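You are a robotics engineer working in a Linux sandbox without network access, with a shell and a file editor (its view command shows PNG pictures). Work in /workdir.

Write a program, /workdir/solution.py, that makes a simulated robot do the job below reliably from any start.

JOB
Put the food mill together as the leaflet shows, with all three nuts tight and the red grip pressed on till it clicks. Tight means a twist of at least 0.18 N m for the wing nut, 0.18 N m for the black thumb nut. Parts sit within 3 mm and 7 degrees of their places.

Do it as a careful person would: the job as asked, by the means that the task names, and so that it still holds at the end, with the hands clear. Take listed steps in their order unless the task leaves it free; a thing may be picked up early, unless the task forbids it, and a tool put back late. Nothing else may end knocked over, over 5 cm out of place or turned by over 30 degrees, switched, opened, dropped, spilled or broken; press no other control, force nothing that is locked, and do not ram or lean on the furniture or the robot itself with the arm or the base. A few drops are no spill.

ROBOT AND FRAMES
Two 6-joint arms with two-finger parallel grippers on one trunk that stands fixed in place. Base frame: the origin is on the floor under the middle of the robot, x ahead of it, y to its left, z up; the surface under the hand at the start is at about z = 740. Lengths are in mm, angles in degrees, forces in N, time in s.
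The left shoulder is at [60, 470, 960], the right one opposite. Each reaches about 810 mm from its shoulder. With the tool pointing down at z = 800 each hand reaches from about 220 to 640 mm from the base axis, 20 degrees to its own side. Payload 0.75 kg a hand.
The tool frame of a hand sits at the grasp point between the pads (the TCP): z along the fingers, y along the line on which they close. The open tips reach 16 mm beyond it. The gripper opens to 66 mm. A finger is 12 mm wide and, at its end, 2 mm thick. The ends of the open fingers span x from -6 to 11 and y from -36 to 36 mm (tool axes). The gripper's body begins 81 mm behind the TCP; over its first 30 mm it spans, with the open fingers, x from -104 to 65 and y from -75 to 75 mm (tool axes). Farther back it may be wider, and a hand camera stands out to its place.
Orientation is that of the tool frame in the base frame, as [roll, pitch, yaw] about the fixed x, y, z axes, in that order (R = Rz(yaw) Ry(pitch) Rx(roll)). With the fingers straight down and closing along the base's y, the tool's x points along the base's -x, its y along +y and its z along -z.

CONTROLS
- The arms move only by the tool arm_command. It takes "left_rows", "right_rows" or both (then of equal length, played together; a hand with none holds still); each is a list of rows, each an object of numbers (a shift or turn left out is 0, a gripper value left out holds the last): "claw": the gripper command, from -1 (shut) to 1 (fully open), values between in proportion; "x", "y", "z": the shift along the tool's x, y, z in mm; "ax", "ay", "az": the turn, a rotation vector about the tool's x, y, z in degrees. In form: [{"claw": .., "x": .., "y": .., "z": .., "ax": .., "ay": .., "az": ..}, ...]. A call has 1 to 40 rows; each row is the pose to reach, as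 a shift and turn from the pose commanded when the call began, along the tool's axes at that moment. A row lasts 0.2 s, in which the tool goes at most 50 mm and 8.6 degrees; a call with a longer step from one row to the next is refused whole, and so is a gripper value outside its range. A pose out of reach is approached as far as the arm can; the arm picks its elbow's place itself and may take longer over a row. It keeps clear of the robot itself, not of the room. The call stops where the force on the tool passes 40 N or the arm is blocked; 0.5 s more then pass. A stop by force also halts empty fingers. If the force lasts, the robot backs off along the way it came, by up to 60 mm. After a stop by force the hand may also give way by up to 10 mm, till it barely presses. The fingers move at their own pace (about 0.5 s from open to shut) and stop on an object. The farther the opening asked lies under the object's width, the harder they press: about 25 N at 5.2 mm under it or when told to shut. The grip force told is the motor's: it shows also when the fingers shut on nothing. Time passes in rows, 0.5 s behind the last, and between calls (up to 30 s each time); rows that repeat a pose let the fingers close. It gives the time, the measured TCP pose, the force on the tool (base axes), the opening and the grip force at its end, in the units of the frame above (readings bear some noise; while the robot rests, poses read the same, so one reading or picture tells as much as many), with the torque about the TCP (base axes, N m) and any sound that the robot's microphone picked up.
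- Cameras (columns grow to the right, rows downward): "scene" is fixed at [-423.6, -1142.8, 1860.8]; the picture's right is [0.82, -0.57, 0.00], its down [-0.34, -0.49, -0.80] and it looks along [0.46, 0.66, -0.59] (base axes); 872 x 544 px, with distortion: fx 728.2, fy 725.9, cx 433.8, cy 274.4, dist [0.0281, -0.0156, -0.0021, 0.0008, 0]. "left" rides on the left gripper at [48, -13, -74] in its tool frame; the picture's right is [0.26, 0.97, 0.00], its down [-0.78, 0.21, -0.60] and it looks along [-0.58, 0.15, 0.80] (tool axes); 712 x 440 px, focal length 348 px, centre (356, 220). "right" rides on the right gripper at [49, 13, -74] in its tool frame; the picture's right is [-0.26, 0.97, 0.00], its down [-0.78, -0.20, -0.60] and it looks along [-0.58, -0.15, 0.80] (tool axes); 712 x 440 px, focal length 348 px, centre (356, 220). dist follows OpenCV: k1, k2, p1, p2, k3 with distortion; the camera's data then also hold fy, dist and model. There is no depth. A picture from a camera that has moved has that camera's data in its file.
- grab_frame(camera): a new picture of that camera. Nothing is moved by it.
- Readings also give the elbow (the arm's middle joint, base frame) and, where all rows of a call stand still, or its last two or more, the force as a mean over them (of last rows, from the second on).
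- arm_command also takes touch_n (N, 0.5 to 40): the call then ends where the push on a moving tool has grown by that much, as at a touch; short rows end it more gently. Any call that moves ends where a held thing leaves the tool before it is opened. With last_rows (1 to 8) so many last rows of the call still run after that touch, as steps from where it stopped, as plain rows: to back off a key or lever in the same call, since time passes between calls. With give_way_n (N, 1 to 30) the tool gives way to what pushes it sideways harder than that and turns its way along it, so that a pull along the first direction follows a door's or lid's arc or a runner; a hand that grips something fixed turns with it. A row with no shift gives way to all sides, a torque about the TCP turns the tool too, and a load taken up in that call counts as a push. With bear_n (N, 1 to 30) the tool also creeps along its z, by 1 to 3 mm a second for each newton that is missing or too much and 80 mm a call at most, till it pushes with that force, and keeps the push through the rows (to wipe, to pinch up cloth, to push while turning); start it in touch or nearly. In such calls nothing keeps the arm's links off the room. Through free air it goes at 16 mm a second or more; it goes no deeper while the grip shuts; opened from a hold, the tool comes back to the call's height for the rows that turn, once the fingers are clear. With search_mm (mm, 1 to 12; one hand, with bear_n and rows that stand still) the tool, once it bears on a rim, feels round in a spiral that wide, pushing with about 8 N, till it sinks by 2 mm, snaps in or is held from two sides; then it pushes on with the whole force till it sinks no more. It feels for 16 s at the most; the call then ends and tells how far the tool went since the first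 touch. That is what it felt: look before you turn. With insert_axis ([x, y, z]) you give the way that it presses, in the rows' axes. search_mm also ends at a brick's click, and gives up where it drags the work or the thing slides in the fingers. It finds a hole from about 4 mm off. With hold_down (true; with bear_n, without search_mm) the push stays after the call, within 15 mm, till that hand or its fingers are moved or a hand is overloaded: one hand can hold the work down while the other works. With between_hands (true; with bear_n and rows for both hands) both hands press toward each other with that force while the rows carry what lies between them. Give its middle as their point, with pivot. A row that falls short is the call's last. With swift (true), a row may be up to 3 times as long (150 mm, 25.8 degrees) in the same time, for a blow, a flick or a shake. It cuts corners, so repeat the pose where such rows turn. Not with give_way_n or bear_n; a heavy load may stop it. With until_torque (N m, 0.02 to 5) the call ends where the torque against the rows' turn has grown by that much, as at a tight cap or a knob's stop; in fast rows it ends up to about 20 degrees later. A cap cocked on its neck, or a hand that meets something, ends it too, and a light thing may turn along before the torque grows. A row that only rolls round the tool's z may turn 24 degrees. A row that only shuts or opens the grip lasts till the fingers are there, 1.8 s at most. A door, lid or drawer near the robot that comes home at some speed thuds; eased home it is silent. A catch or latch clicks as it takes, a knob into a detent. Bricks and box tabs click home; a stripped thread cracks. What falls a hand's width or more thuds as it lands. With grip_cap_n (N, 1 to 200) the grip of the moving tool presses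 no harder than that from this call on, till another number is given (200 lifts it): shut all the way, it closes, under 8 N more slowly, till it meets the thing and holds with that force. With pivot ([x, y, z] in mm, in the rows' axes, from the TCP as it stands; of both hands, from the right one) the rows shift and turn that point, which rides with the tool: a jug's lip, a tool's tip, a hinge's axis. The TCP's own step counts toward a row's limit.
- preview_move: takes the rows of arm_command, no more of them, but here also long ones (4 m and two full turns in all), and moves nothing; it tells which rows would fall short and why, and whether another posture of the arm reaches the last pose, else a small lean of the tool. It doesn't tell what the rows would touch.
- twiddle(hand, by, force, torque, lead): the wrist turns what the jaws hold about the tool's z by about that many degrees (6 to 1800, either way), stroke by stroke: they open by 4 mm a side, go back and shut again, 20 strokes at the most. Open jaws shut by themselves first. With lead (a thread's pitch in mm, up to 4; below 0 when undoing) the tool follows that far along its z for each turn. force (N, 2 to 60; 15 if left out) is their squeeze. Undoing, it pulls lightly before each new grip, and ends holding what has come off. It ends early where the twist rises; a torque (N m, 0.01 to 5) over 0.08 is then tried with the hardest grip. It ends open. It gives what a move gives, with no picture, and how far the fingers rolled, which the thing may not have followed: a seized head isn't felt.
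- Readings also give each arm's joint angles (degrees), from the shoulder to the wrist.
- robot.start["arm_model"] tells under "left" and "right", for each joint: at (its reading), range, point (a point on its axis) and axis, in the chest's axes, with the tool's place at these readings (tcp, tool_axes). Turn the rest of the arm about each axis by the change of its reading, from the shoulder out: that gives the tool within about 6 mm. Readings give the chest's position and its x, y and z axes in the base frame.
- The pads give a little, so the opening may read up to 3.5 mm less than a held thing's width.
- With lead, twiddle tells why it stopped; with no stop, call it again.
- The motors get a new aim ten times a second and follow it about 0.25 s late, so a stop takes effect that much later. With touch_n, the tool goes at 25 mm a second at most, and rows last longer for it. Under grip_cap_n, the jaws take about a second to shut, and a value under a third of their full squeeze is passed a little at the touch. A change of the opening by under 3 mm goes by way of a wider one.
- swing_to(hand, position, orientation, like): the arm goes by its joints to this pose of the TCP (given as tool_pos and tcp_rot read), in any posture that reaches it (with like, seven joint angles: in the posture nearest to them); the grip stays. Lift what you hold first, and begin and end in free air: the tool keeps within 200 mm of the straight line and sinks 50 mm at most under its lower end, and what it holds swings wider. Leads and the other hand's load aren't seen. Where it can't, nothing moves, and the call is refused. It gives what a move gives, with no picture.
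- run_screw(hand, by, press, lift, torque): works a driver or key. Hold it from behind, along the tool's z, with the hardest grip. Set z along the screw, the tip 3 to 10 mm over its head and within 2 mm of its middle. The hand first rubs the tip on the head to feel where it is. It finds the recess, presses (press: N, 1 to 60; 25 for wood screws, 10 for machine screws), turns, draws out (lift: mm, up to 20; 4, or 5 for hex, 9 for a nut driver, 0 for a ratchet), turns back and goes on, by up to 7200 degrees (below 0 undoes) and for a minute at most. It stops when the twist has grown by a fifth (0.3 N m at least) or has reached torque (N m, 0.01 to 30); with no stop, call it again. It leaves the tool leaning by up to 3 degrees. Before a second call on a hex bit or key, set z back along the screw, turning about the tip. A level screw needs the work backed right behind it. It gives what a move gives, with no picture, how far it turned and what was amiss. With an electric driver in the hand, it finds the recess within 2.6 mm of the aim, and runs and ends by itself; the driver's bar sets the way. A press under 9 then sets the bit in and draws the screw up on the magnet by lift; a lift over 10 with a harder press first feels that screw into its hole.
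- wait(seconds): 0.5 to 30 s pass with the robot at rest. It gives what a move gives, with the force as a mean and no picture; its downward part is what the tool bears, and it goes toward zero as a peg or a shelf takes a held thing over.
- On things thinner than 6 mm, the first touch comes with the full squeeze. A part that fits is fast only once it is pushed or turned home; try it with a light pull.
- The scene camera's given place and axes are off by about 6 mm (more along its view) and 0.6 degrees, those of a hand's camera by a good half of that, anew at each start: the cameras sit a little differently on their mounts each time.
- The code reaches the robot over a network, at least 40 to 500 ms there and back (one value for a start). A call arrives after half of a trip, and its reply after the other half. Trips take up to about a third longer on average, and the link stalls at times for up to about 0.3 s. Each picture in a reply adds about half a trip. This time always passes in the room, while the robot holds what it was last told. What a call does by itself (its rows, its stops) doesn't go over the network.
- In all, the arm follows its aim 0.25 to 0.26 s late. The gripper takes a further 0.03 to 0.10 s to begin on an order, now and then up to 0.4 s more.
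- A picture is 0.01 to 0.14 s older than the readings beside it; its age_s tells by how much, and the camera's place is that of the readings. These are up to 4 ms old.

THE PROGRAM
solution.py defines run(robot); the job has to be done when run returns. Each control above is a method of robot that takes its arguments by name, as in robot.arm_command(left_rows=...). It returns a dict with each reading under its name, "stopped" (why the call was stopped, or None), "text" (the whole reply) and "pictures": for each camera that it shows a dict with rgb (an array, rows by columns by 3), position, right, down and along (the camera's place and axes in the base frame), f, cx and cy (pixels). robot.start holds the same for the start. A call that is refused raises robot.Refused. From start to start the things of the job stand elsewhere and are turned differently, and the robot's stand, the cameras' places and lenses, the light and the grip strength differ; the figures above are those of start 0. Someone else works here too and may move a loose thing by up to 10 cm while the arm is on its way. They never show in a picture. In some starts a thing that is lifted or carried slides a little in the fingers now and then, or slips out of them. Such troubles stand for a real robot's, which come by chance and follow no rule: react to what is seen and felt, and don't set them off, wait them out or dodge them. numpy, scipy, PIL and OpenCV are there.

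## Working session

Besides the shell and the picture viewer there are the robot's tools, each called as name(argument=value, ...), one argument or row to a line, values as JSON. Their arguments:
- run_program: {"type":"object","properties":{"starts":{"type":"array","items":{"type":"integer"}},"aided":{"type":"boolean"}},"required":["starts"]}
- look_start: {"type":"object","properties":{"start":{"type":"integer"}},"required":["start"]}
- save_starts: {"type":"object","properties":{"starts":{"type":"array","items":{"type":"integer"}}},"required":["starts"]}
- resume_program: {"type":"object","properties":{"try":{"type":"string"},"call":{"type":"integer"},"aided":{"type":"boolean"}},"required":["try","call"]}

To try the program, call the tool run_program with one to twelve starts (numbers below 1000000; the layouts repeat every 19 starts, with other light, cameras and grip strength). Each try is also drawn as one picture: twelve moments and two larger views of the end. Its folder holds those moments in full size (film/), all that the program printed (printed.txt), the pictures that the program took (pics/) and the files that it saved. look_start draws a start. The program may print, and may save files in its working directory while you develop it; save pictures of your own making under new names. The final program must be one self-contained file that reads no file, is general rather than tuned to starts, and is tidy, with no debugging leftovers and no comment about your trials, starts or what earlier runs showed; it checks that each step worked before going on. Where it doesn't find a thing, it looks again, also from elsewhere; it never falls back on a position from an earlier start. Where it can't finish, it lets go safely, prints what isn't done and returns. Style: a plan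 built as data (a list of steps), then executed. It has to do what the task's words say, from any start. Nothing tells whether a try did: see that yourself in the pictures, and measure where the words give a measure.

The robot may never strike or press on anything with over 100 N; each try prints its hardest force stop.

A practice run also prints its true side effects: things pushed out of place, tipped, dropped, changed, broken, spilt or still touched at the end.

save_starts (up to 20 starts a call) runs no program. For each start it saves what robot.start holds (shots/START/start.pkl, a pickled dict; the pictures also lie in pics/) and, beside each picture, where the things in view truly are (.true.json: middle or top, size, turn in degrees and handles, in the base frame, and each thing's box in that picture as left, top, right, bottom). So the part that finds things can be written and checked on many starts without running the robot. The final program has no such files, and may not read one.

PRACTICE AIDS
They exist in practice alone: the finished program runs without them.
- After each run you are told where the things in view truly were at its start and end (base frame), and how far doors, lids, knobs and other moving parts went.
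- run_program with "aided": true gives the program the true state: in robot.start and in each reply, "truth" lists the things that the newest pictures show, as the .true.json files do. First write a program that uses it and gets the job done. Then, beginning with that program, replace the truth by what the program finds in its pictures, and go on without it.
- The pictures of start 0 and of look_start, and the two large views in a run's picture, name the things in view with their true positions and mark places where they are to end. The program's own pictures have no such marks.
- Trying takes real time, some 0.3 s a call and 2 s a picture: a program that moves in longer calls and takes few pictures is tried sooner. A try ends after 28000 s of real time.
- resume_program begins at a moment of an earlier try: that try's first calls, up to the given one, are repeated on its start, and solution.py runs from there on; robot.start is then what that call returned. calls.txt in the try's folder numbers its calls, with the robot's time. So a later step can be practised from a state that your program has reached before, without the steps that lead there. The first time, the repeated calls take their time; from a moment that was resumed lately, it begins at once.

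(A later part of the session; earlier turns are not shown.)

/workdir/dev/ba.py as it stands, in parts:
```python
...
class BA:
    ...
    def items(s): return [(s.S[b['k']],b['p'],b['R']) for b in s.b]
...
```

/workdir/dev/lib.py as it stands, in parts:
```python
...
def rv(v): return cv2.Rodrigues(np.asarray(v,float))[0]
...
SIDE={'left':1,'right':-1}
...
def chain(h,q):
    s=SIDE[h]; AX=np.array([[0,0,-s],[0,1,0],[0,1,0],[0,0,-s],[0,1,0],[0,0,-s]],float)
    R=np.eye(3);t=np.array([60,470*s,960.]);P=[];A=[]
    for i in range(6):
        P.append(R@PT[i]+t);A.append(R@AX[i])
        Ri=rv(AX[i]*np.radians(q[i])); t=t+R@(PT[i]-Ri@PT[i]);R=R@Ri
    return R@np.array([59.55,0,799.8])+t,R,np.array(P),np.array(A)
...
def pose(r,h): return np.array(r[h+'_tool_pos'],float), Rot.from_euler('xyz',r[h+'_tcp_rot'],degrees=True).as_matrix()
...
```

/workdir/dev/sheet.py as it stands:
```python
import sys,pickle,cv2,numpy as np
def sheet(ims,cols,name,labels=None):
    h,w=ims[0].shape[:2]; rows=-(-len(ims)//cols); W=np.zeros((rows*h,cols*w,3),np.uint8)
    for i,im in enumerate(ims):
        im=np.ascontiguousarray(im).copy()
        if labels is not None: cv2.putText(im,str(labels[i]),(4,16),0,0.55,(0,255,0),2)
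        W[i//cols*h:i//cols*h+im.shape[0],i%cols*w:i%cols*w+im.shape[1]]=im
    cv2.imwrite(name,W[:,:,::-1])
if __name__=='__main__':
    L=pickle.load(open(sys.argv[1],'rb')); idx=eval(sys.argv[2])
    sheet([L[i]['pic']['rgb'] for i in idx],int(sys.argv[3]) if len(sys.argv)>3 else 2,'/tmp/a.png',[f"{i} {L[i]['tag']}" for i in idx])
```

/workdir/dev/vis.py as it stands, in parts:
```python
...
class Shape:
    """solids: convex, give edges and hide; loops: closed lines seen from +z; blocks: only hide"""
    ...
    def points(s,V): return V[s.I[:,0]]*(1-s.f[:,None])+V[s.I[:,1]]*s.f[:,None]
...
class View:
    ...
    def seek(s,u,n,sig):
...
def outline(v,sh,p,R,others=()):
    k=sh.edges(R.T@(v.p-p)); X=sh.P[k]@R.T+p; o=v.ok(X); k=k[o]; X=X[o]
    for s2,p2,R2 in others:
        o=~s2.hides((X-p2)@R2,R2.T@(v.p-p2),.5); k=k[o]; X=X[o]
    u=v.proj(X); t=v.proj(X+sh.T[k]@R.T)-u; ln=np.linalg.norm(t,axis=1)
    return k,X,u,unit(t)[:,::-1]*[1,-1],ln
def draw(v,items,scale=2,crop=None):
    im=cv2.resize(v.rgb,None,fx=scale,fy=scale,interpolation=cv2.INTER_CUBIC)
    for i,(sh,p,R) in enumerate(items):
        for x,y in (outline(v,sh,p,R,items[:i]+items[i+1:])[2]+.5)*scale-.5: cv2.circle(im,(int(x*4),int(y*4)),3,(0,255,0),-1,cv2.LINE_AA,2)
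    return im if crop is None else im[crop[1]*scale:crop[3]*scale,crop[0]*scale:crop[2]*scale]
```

View /tmp/a.png

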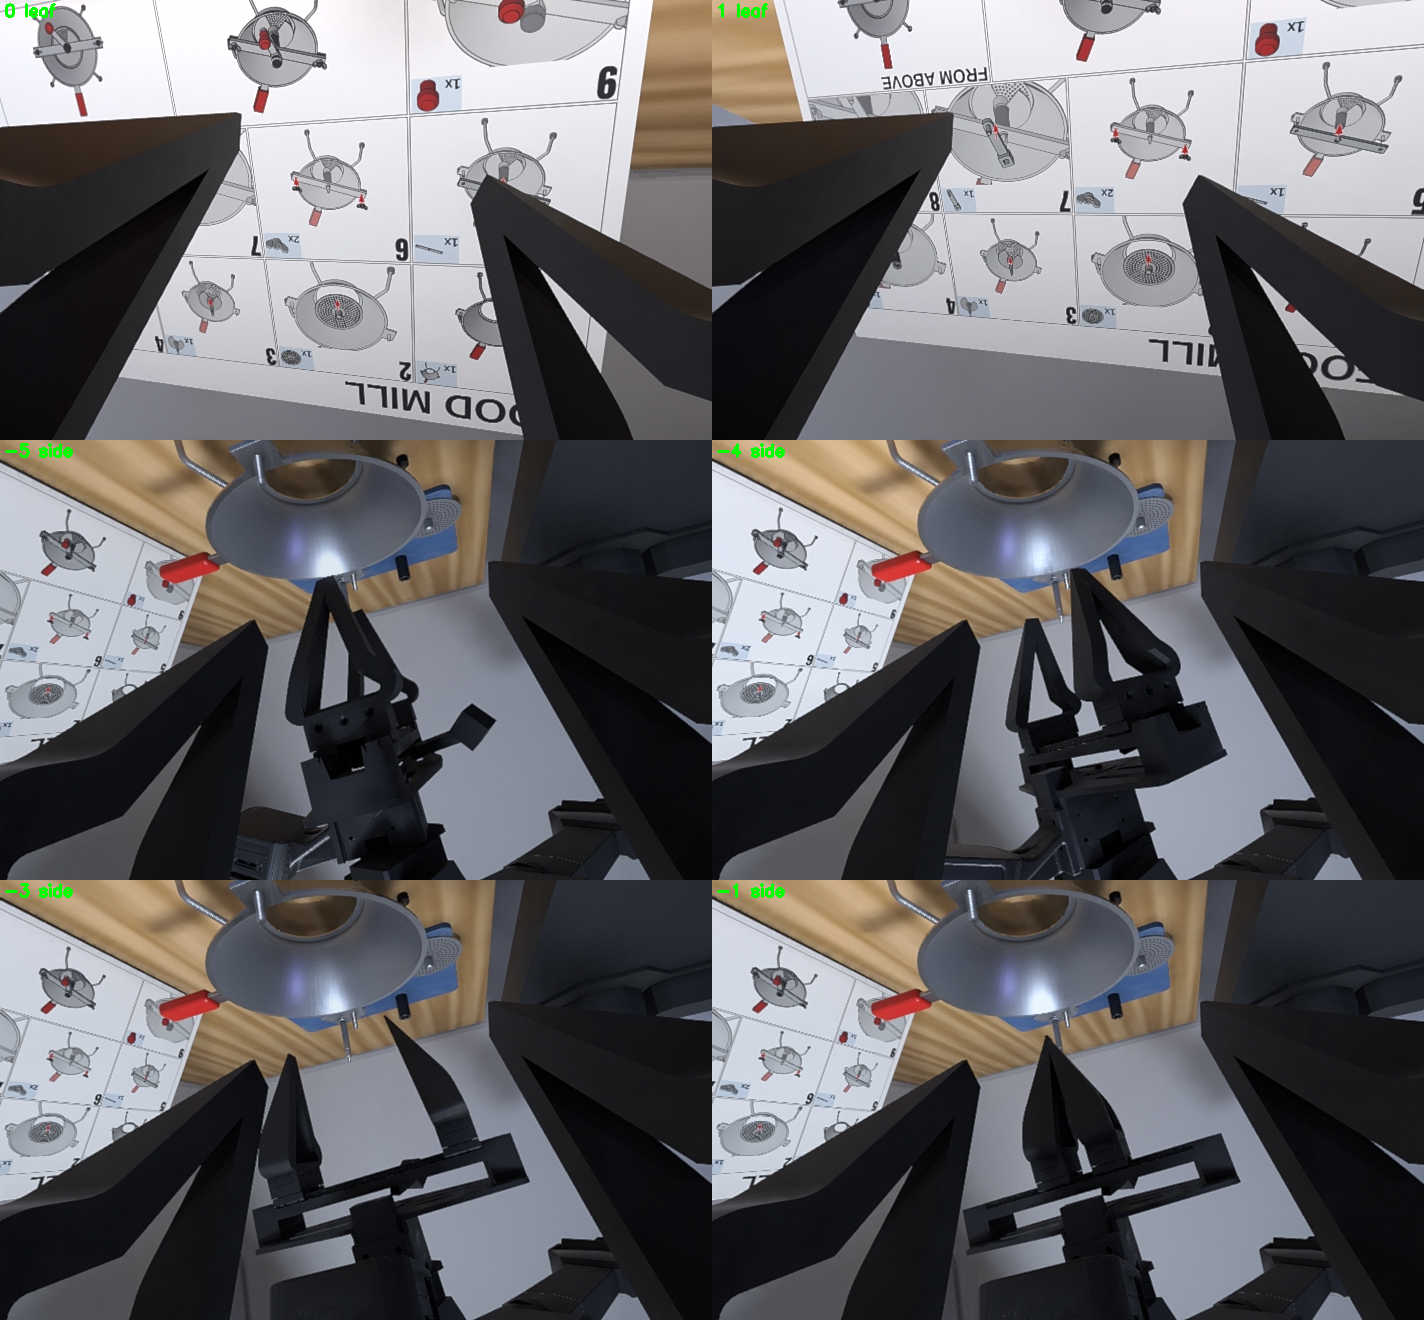

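```bash
cd /workdir; cat > /tmp/s.py <<'EOF'
import sys; sys.path.insert(0,'dev')
from sheet import *
from lib import *
L=pickle.load(open('runs/004_start0/log.pkl','rb'))
idx=[3,5,7,9,11,13]
ims=[(255*(L[i]['pic']['rgb']/255.)**.55).astype(np.uint8) for i in idx]
sheet([ims[0],ims[3],ims[1],ims[4],ims[2],ims[5]],2,'/tmp/a.png')
a=L[0]['pic']['rgb'][0:130,10:350][::-1,::-1]
cv2.imwrite('/tmp/b.png',cv2.resize(a,None,fx=4,fy=4,interpolation=cv2.INTER_CUBIC)[:,:,::-1])
S=pickle.load(open('runs/004_start0/steps.pkl','rb'))
T=[];E=[]
for t,qc,q,pc,p,f,m in S:
    p0,R,P,A=chain('left',q); T.append(np.cross(A,p0-P)@f/1000+A@m); E.append(qc-q)
T=np.array(T);E=np.array(E)
for j in range(6): print(j,np.polyfit(E[:,j],T[:,j],1),np.corrcoef(E[:,j],T[:,j])[0,1], T[:,j].min(),T[:,j].max())
EOF
python3 /tmp/s.py
```

```text
0 [-0.76  0.05] -0.3737303665447551 -0.6184499999999999 0.5794100000000001
1 [-1.74 -0.23] -0.8846230385115416 -1.952993880150371 2.3652826672493736
2 [-3.38 -0.81] -0.7309034514114975 -3.5983245804688604 2.473209586797127
3 [-0.3  -0.04] -0.29435738626363966 -0.41812939424309115 0.36210020204469917
4 [ 0.04 -0.38] 0.010750265113926133 -2.4561410327954056 1.4252064731754486
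5 [-0.11  0.01] -0.7381367601954606 -0.07930803280115455 0.06813425957064839
```

View /tmp/a.png

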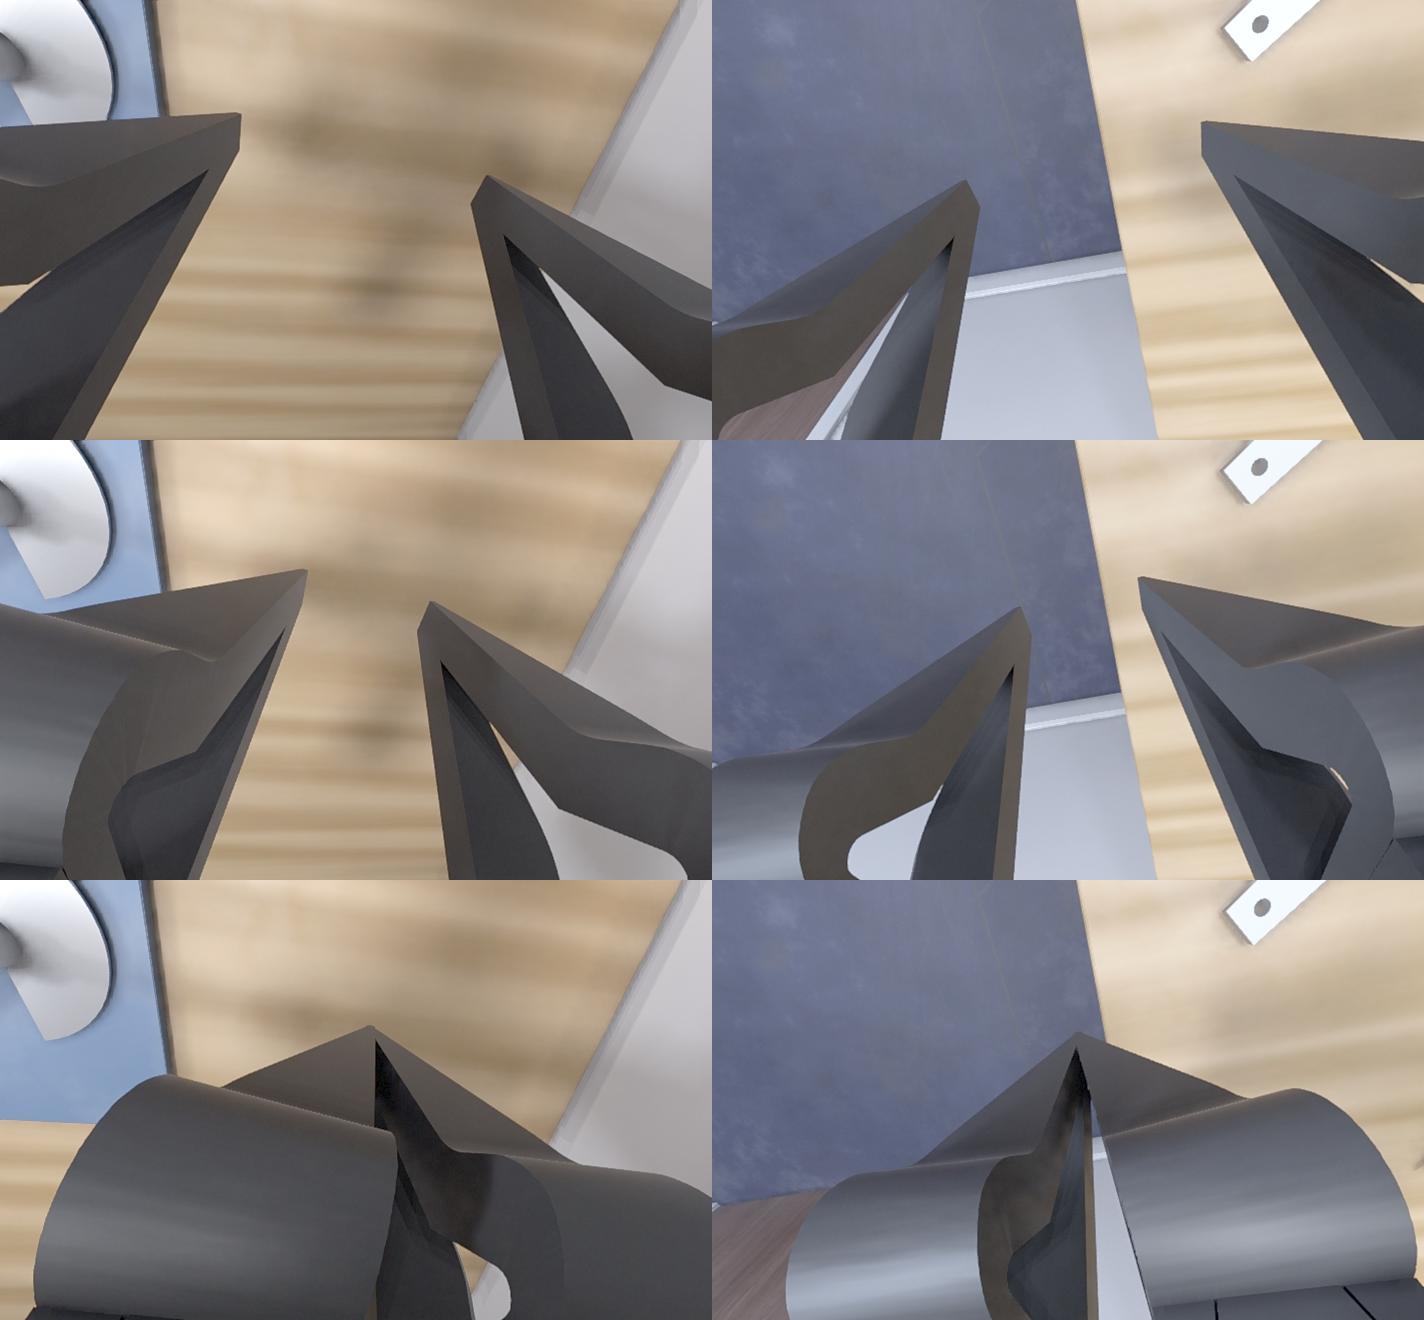

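View /tmp/b.png

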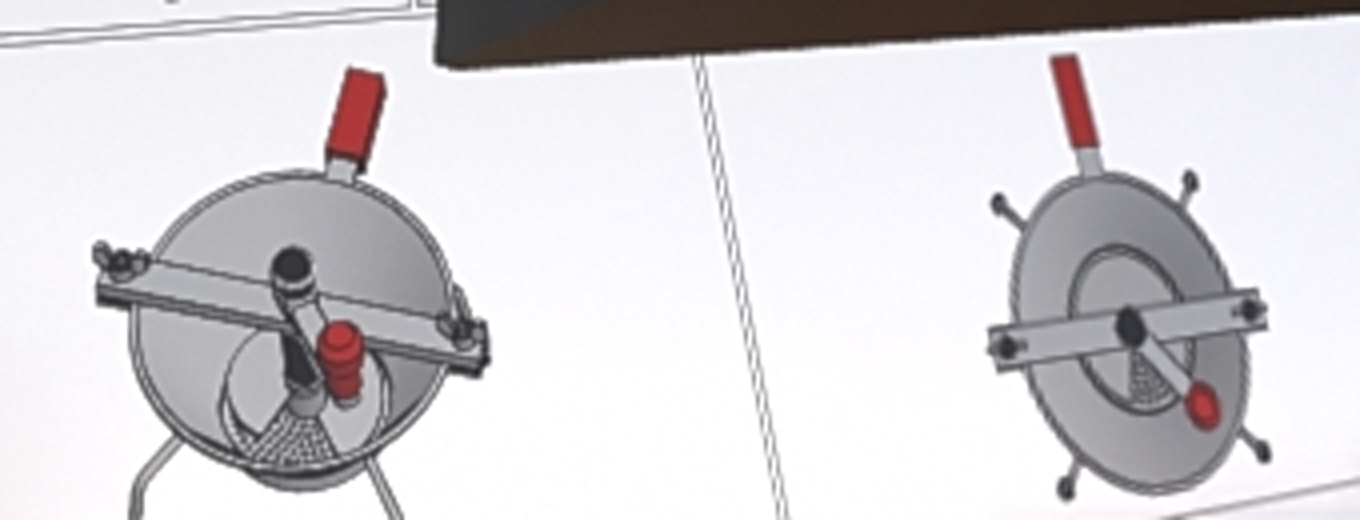

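```bash
cd /workdir; cat > dev/fing.py <<'EOF'
import sys; sys.path.insert(0,'/workdir/dev')
from vis import *
from sheet import sheet
L=pickle.load(open('runs/004_start0/log.pkl','rb'))
G={}
def add(key,pic,read,h):
    p,R=pose(read,h); v=View(pic); v.p=R.T@(v.p-p); v.R=R.T@v.R; v.o=read[h+'_opening']; v.p0=v.p.copy(); v.R0=v.R.copy(); G.setdefault(key,[]).append(v)
for l in L[3:15]: add((0,l['cam']),l['pic'],l['read'],l['cam'])
for s in range(1,19):
    d=pickle.load(open(f'shots/{s}/start.pkl','rb'))
    for h in SIDE: add((s,h),d['pictures'][h],d,h)
for h in SIDE: print(h,np.mean([g[0].p for k,g in G.items() if k[1]==h],0),np.std([g[0].p for k,g in G.items() if k[1]==h],0),'\n',np.mean([g[0].R for k,g in G.items() if k[1]==h],0).round(4).tolist())
d=dict(xa=5,xb=-5,yi=0,t=1.5,xa2=17,xb2=-17,yi2=1.5,t2=14)
def tip(d): return np.array([[x,y,16] for x in(d['xa'],d['xb']) for y in(d['yi'],d['yi']+d['t'])]+[[x,y,-24] for x in(d['xa2'],d['xb2']) for y in(d['yi2'],d['yi2']+d['t2'])],float)
def both(d,o): V=tip(d); return [(V+[0,o/2,0])*[1,s,1] for s in(1,-1)]
keys=list(G); names=list(d); X=np.zeros((len(keys),6)); d0=dict(d)
for it,sig in enumerate([12,12,10,8,8,6,6,4,4,3,3,2,2,2,1.5,1.5,1.5,1.5]):
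    N=6*len(keys)+len(d); H=np.zeros((N,N)); g=np.zeros(N); st=[]
    for a,key in enumerate(keys):
        for v in G[key]:
            if v.o<25: continue
            v.p=v.p0+X[a,:3]; v.R=rv(X[a,3:])@v.R0
            sh=Shape(both(d,v.o),spacing=1); dP=np.stack([(sh.points(np.vstack(both({**d,n:d[n]+.01},v.o)))-sh.P)/.01 for n in names],-1)
            k,P,u,n,ln=outline(v,sh,np.zeros(3),np.eye(3)); o=P[:,2]>-18; k,P,u,n,ln=k[o],P[o],u[o],n[o],ln[o]
            e,q=v.seek(u,n,sig); w=q*np.minimum(ln,6)/3/(1+(e/(sig*.6))**2)**2/sig**2
            Y=(P-v.p)@v.R; Gd=np.c_[n,-(n*Y[:,:2]).sum(1)/Y[:,2]]*v.f/Y[:,2:]@v.R.T
            J=np.hstack([-Gd,-np.cross(P-v.p,Gd),np.einsum('ni,nik->nk',Gd,dP[k])]); idx=[*range(6*a,6*a+6),*range(6*len(keys),N)]
            H[np.ix_(idx,idx)]+=J.T@(J*w[:,None]); g[idx]+=J.T@(w*e); st.append(np.mean((abs(e)<.7)*q))
    s=np.r_[np.tile(np.r_[[2.5]*3,[.005]*3],len(keys)),[5]*len(d)]; cur=np.r_[X.ravel(),[d[n]-d0[n] for n in names]]
    x=np.linalg.solve(H+np.diag(1/s**2),g-cur/s**2); X+=x[:-len(d)].reshape(-1,6)
    for n,y in zip(names,x[-len(d):]): d[n]+=y
print({n:round(float(y),2) for n,y in d.items()},np.array(st))
X[:,3:]=np.degrees(X[:,3:]); print(X[:2],X.mean(0),X.std(0))
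ims=[]
for key,i in [((0,'left'),0),((0,'left'),2),((0,'right'),1),((5,'right'),0)]:
    v=G[key][i]; v.rgb=(255*(v.rgb/255.)**.55).astype(np.uint8); ims.append(draw(v,[(Shape(both(d,v.o),spacing=1),np.zeros(3),np.eye(3))],1))
sheet(ims,2,'/tmp/a.png')
EOF
python3 dev/fing.py
```

```text
left [ 48.7  -12.71 -74.34] [0.67 0.75 0.23] 
 [[0.2556, -0.7759, -0.5768], [0.9668, 0.205, 0.1527], [-0.0003, -0.5967, 0.8025]]
right [ 48.61  12.84 -73.69] [0.61 0.31 0.27] 
 [[-0.2562, -0.7757, -0.5767], [0.9666, -0.2057, -0.1527], [-0.0002, -0.5966, 0.8025]]
{'xa': 7.15, 'xb': -2.87, 'yi': 1.59, 't': -1.28, 'xa2': 15.25, 'xb2': -16.63, 'yi2': 3.96, 't2': 15.05} [0.83 0.3  0.46 0.9  0.75 0.8  0.79 0.45 0.81 0.85 0.67 0.86 0.79 0.8  0.58 0.8  0.81 0.87 0.88 0.89 0.04 0.86 0.87 0.39 0.32 0.05 0.9  0.82 0.86 0.92 0.52
 0.9  0.82 0.88 0.86 0.92 0.87 0.86 0.79 0.85 0.8  0.67 0.61 0.86]
[[-4.34 -1.11  5.71  0.37  0.01  0.2 ]
 [ 0.09 -4.92  1.14 -0.28 -0.14 -0.13]] [-0.02 -0.56 -0.22  0.05  0.   -0.01] [2.26 1.68 3.03 0.14 0.14 0.26]
```

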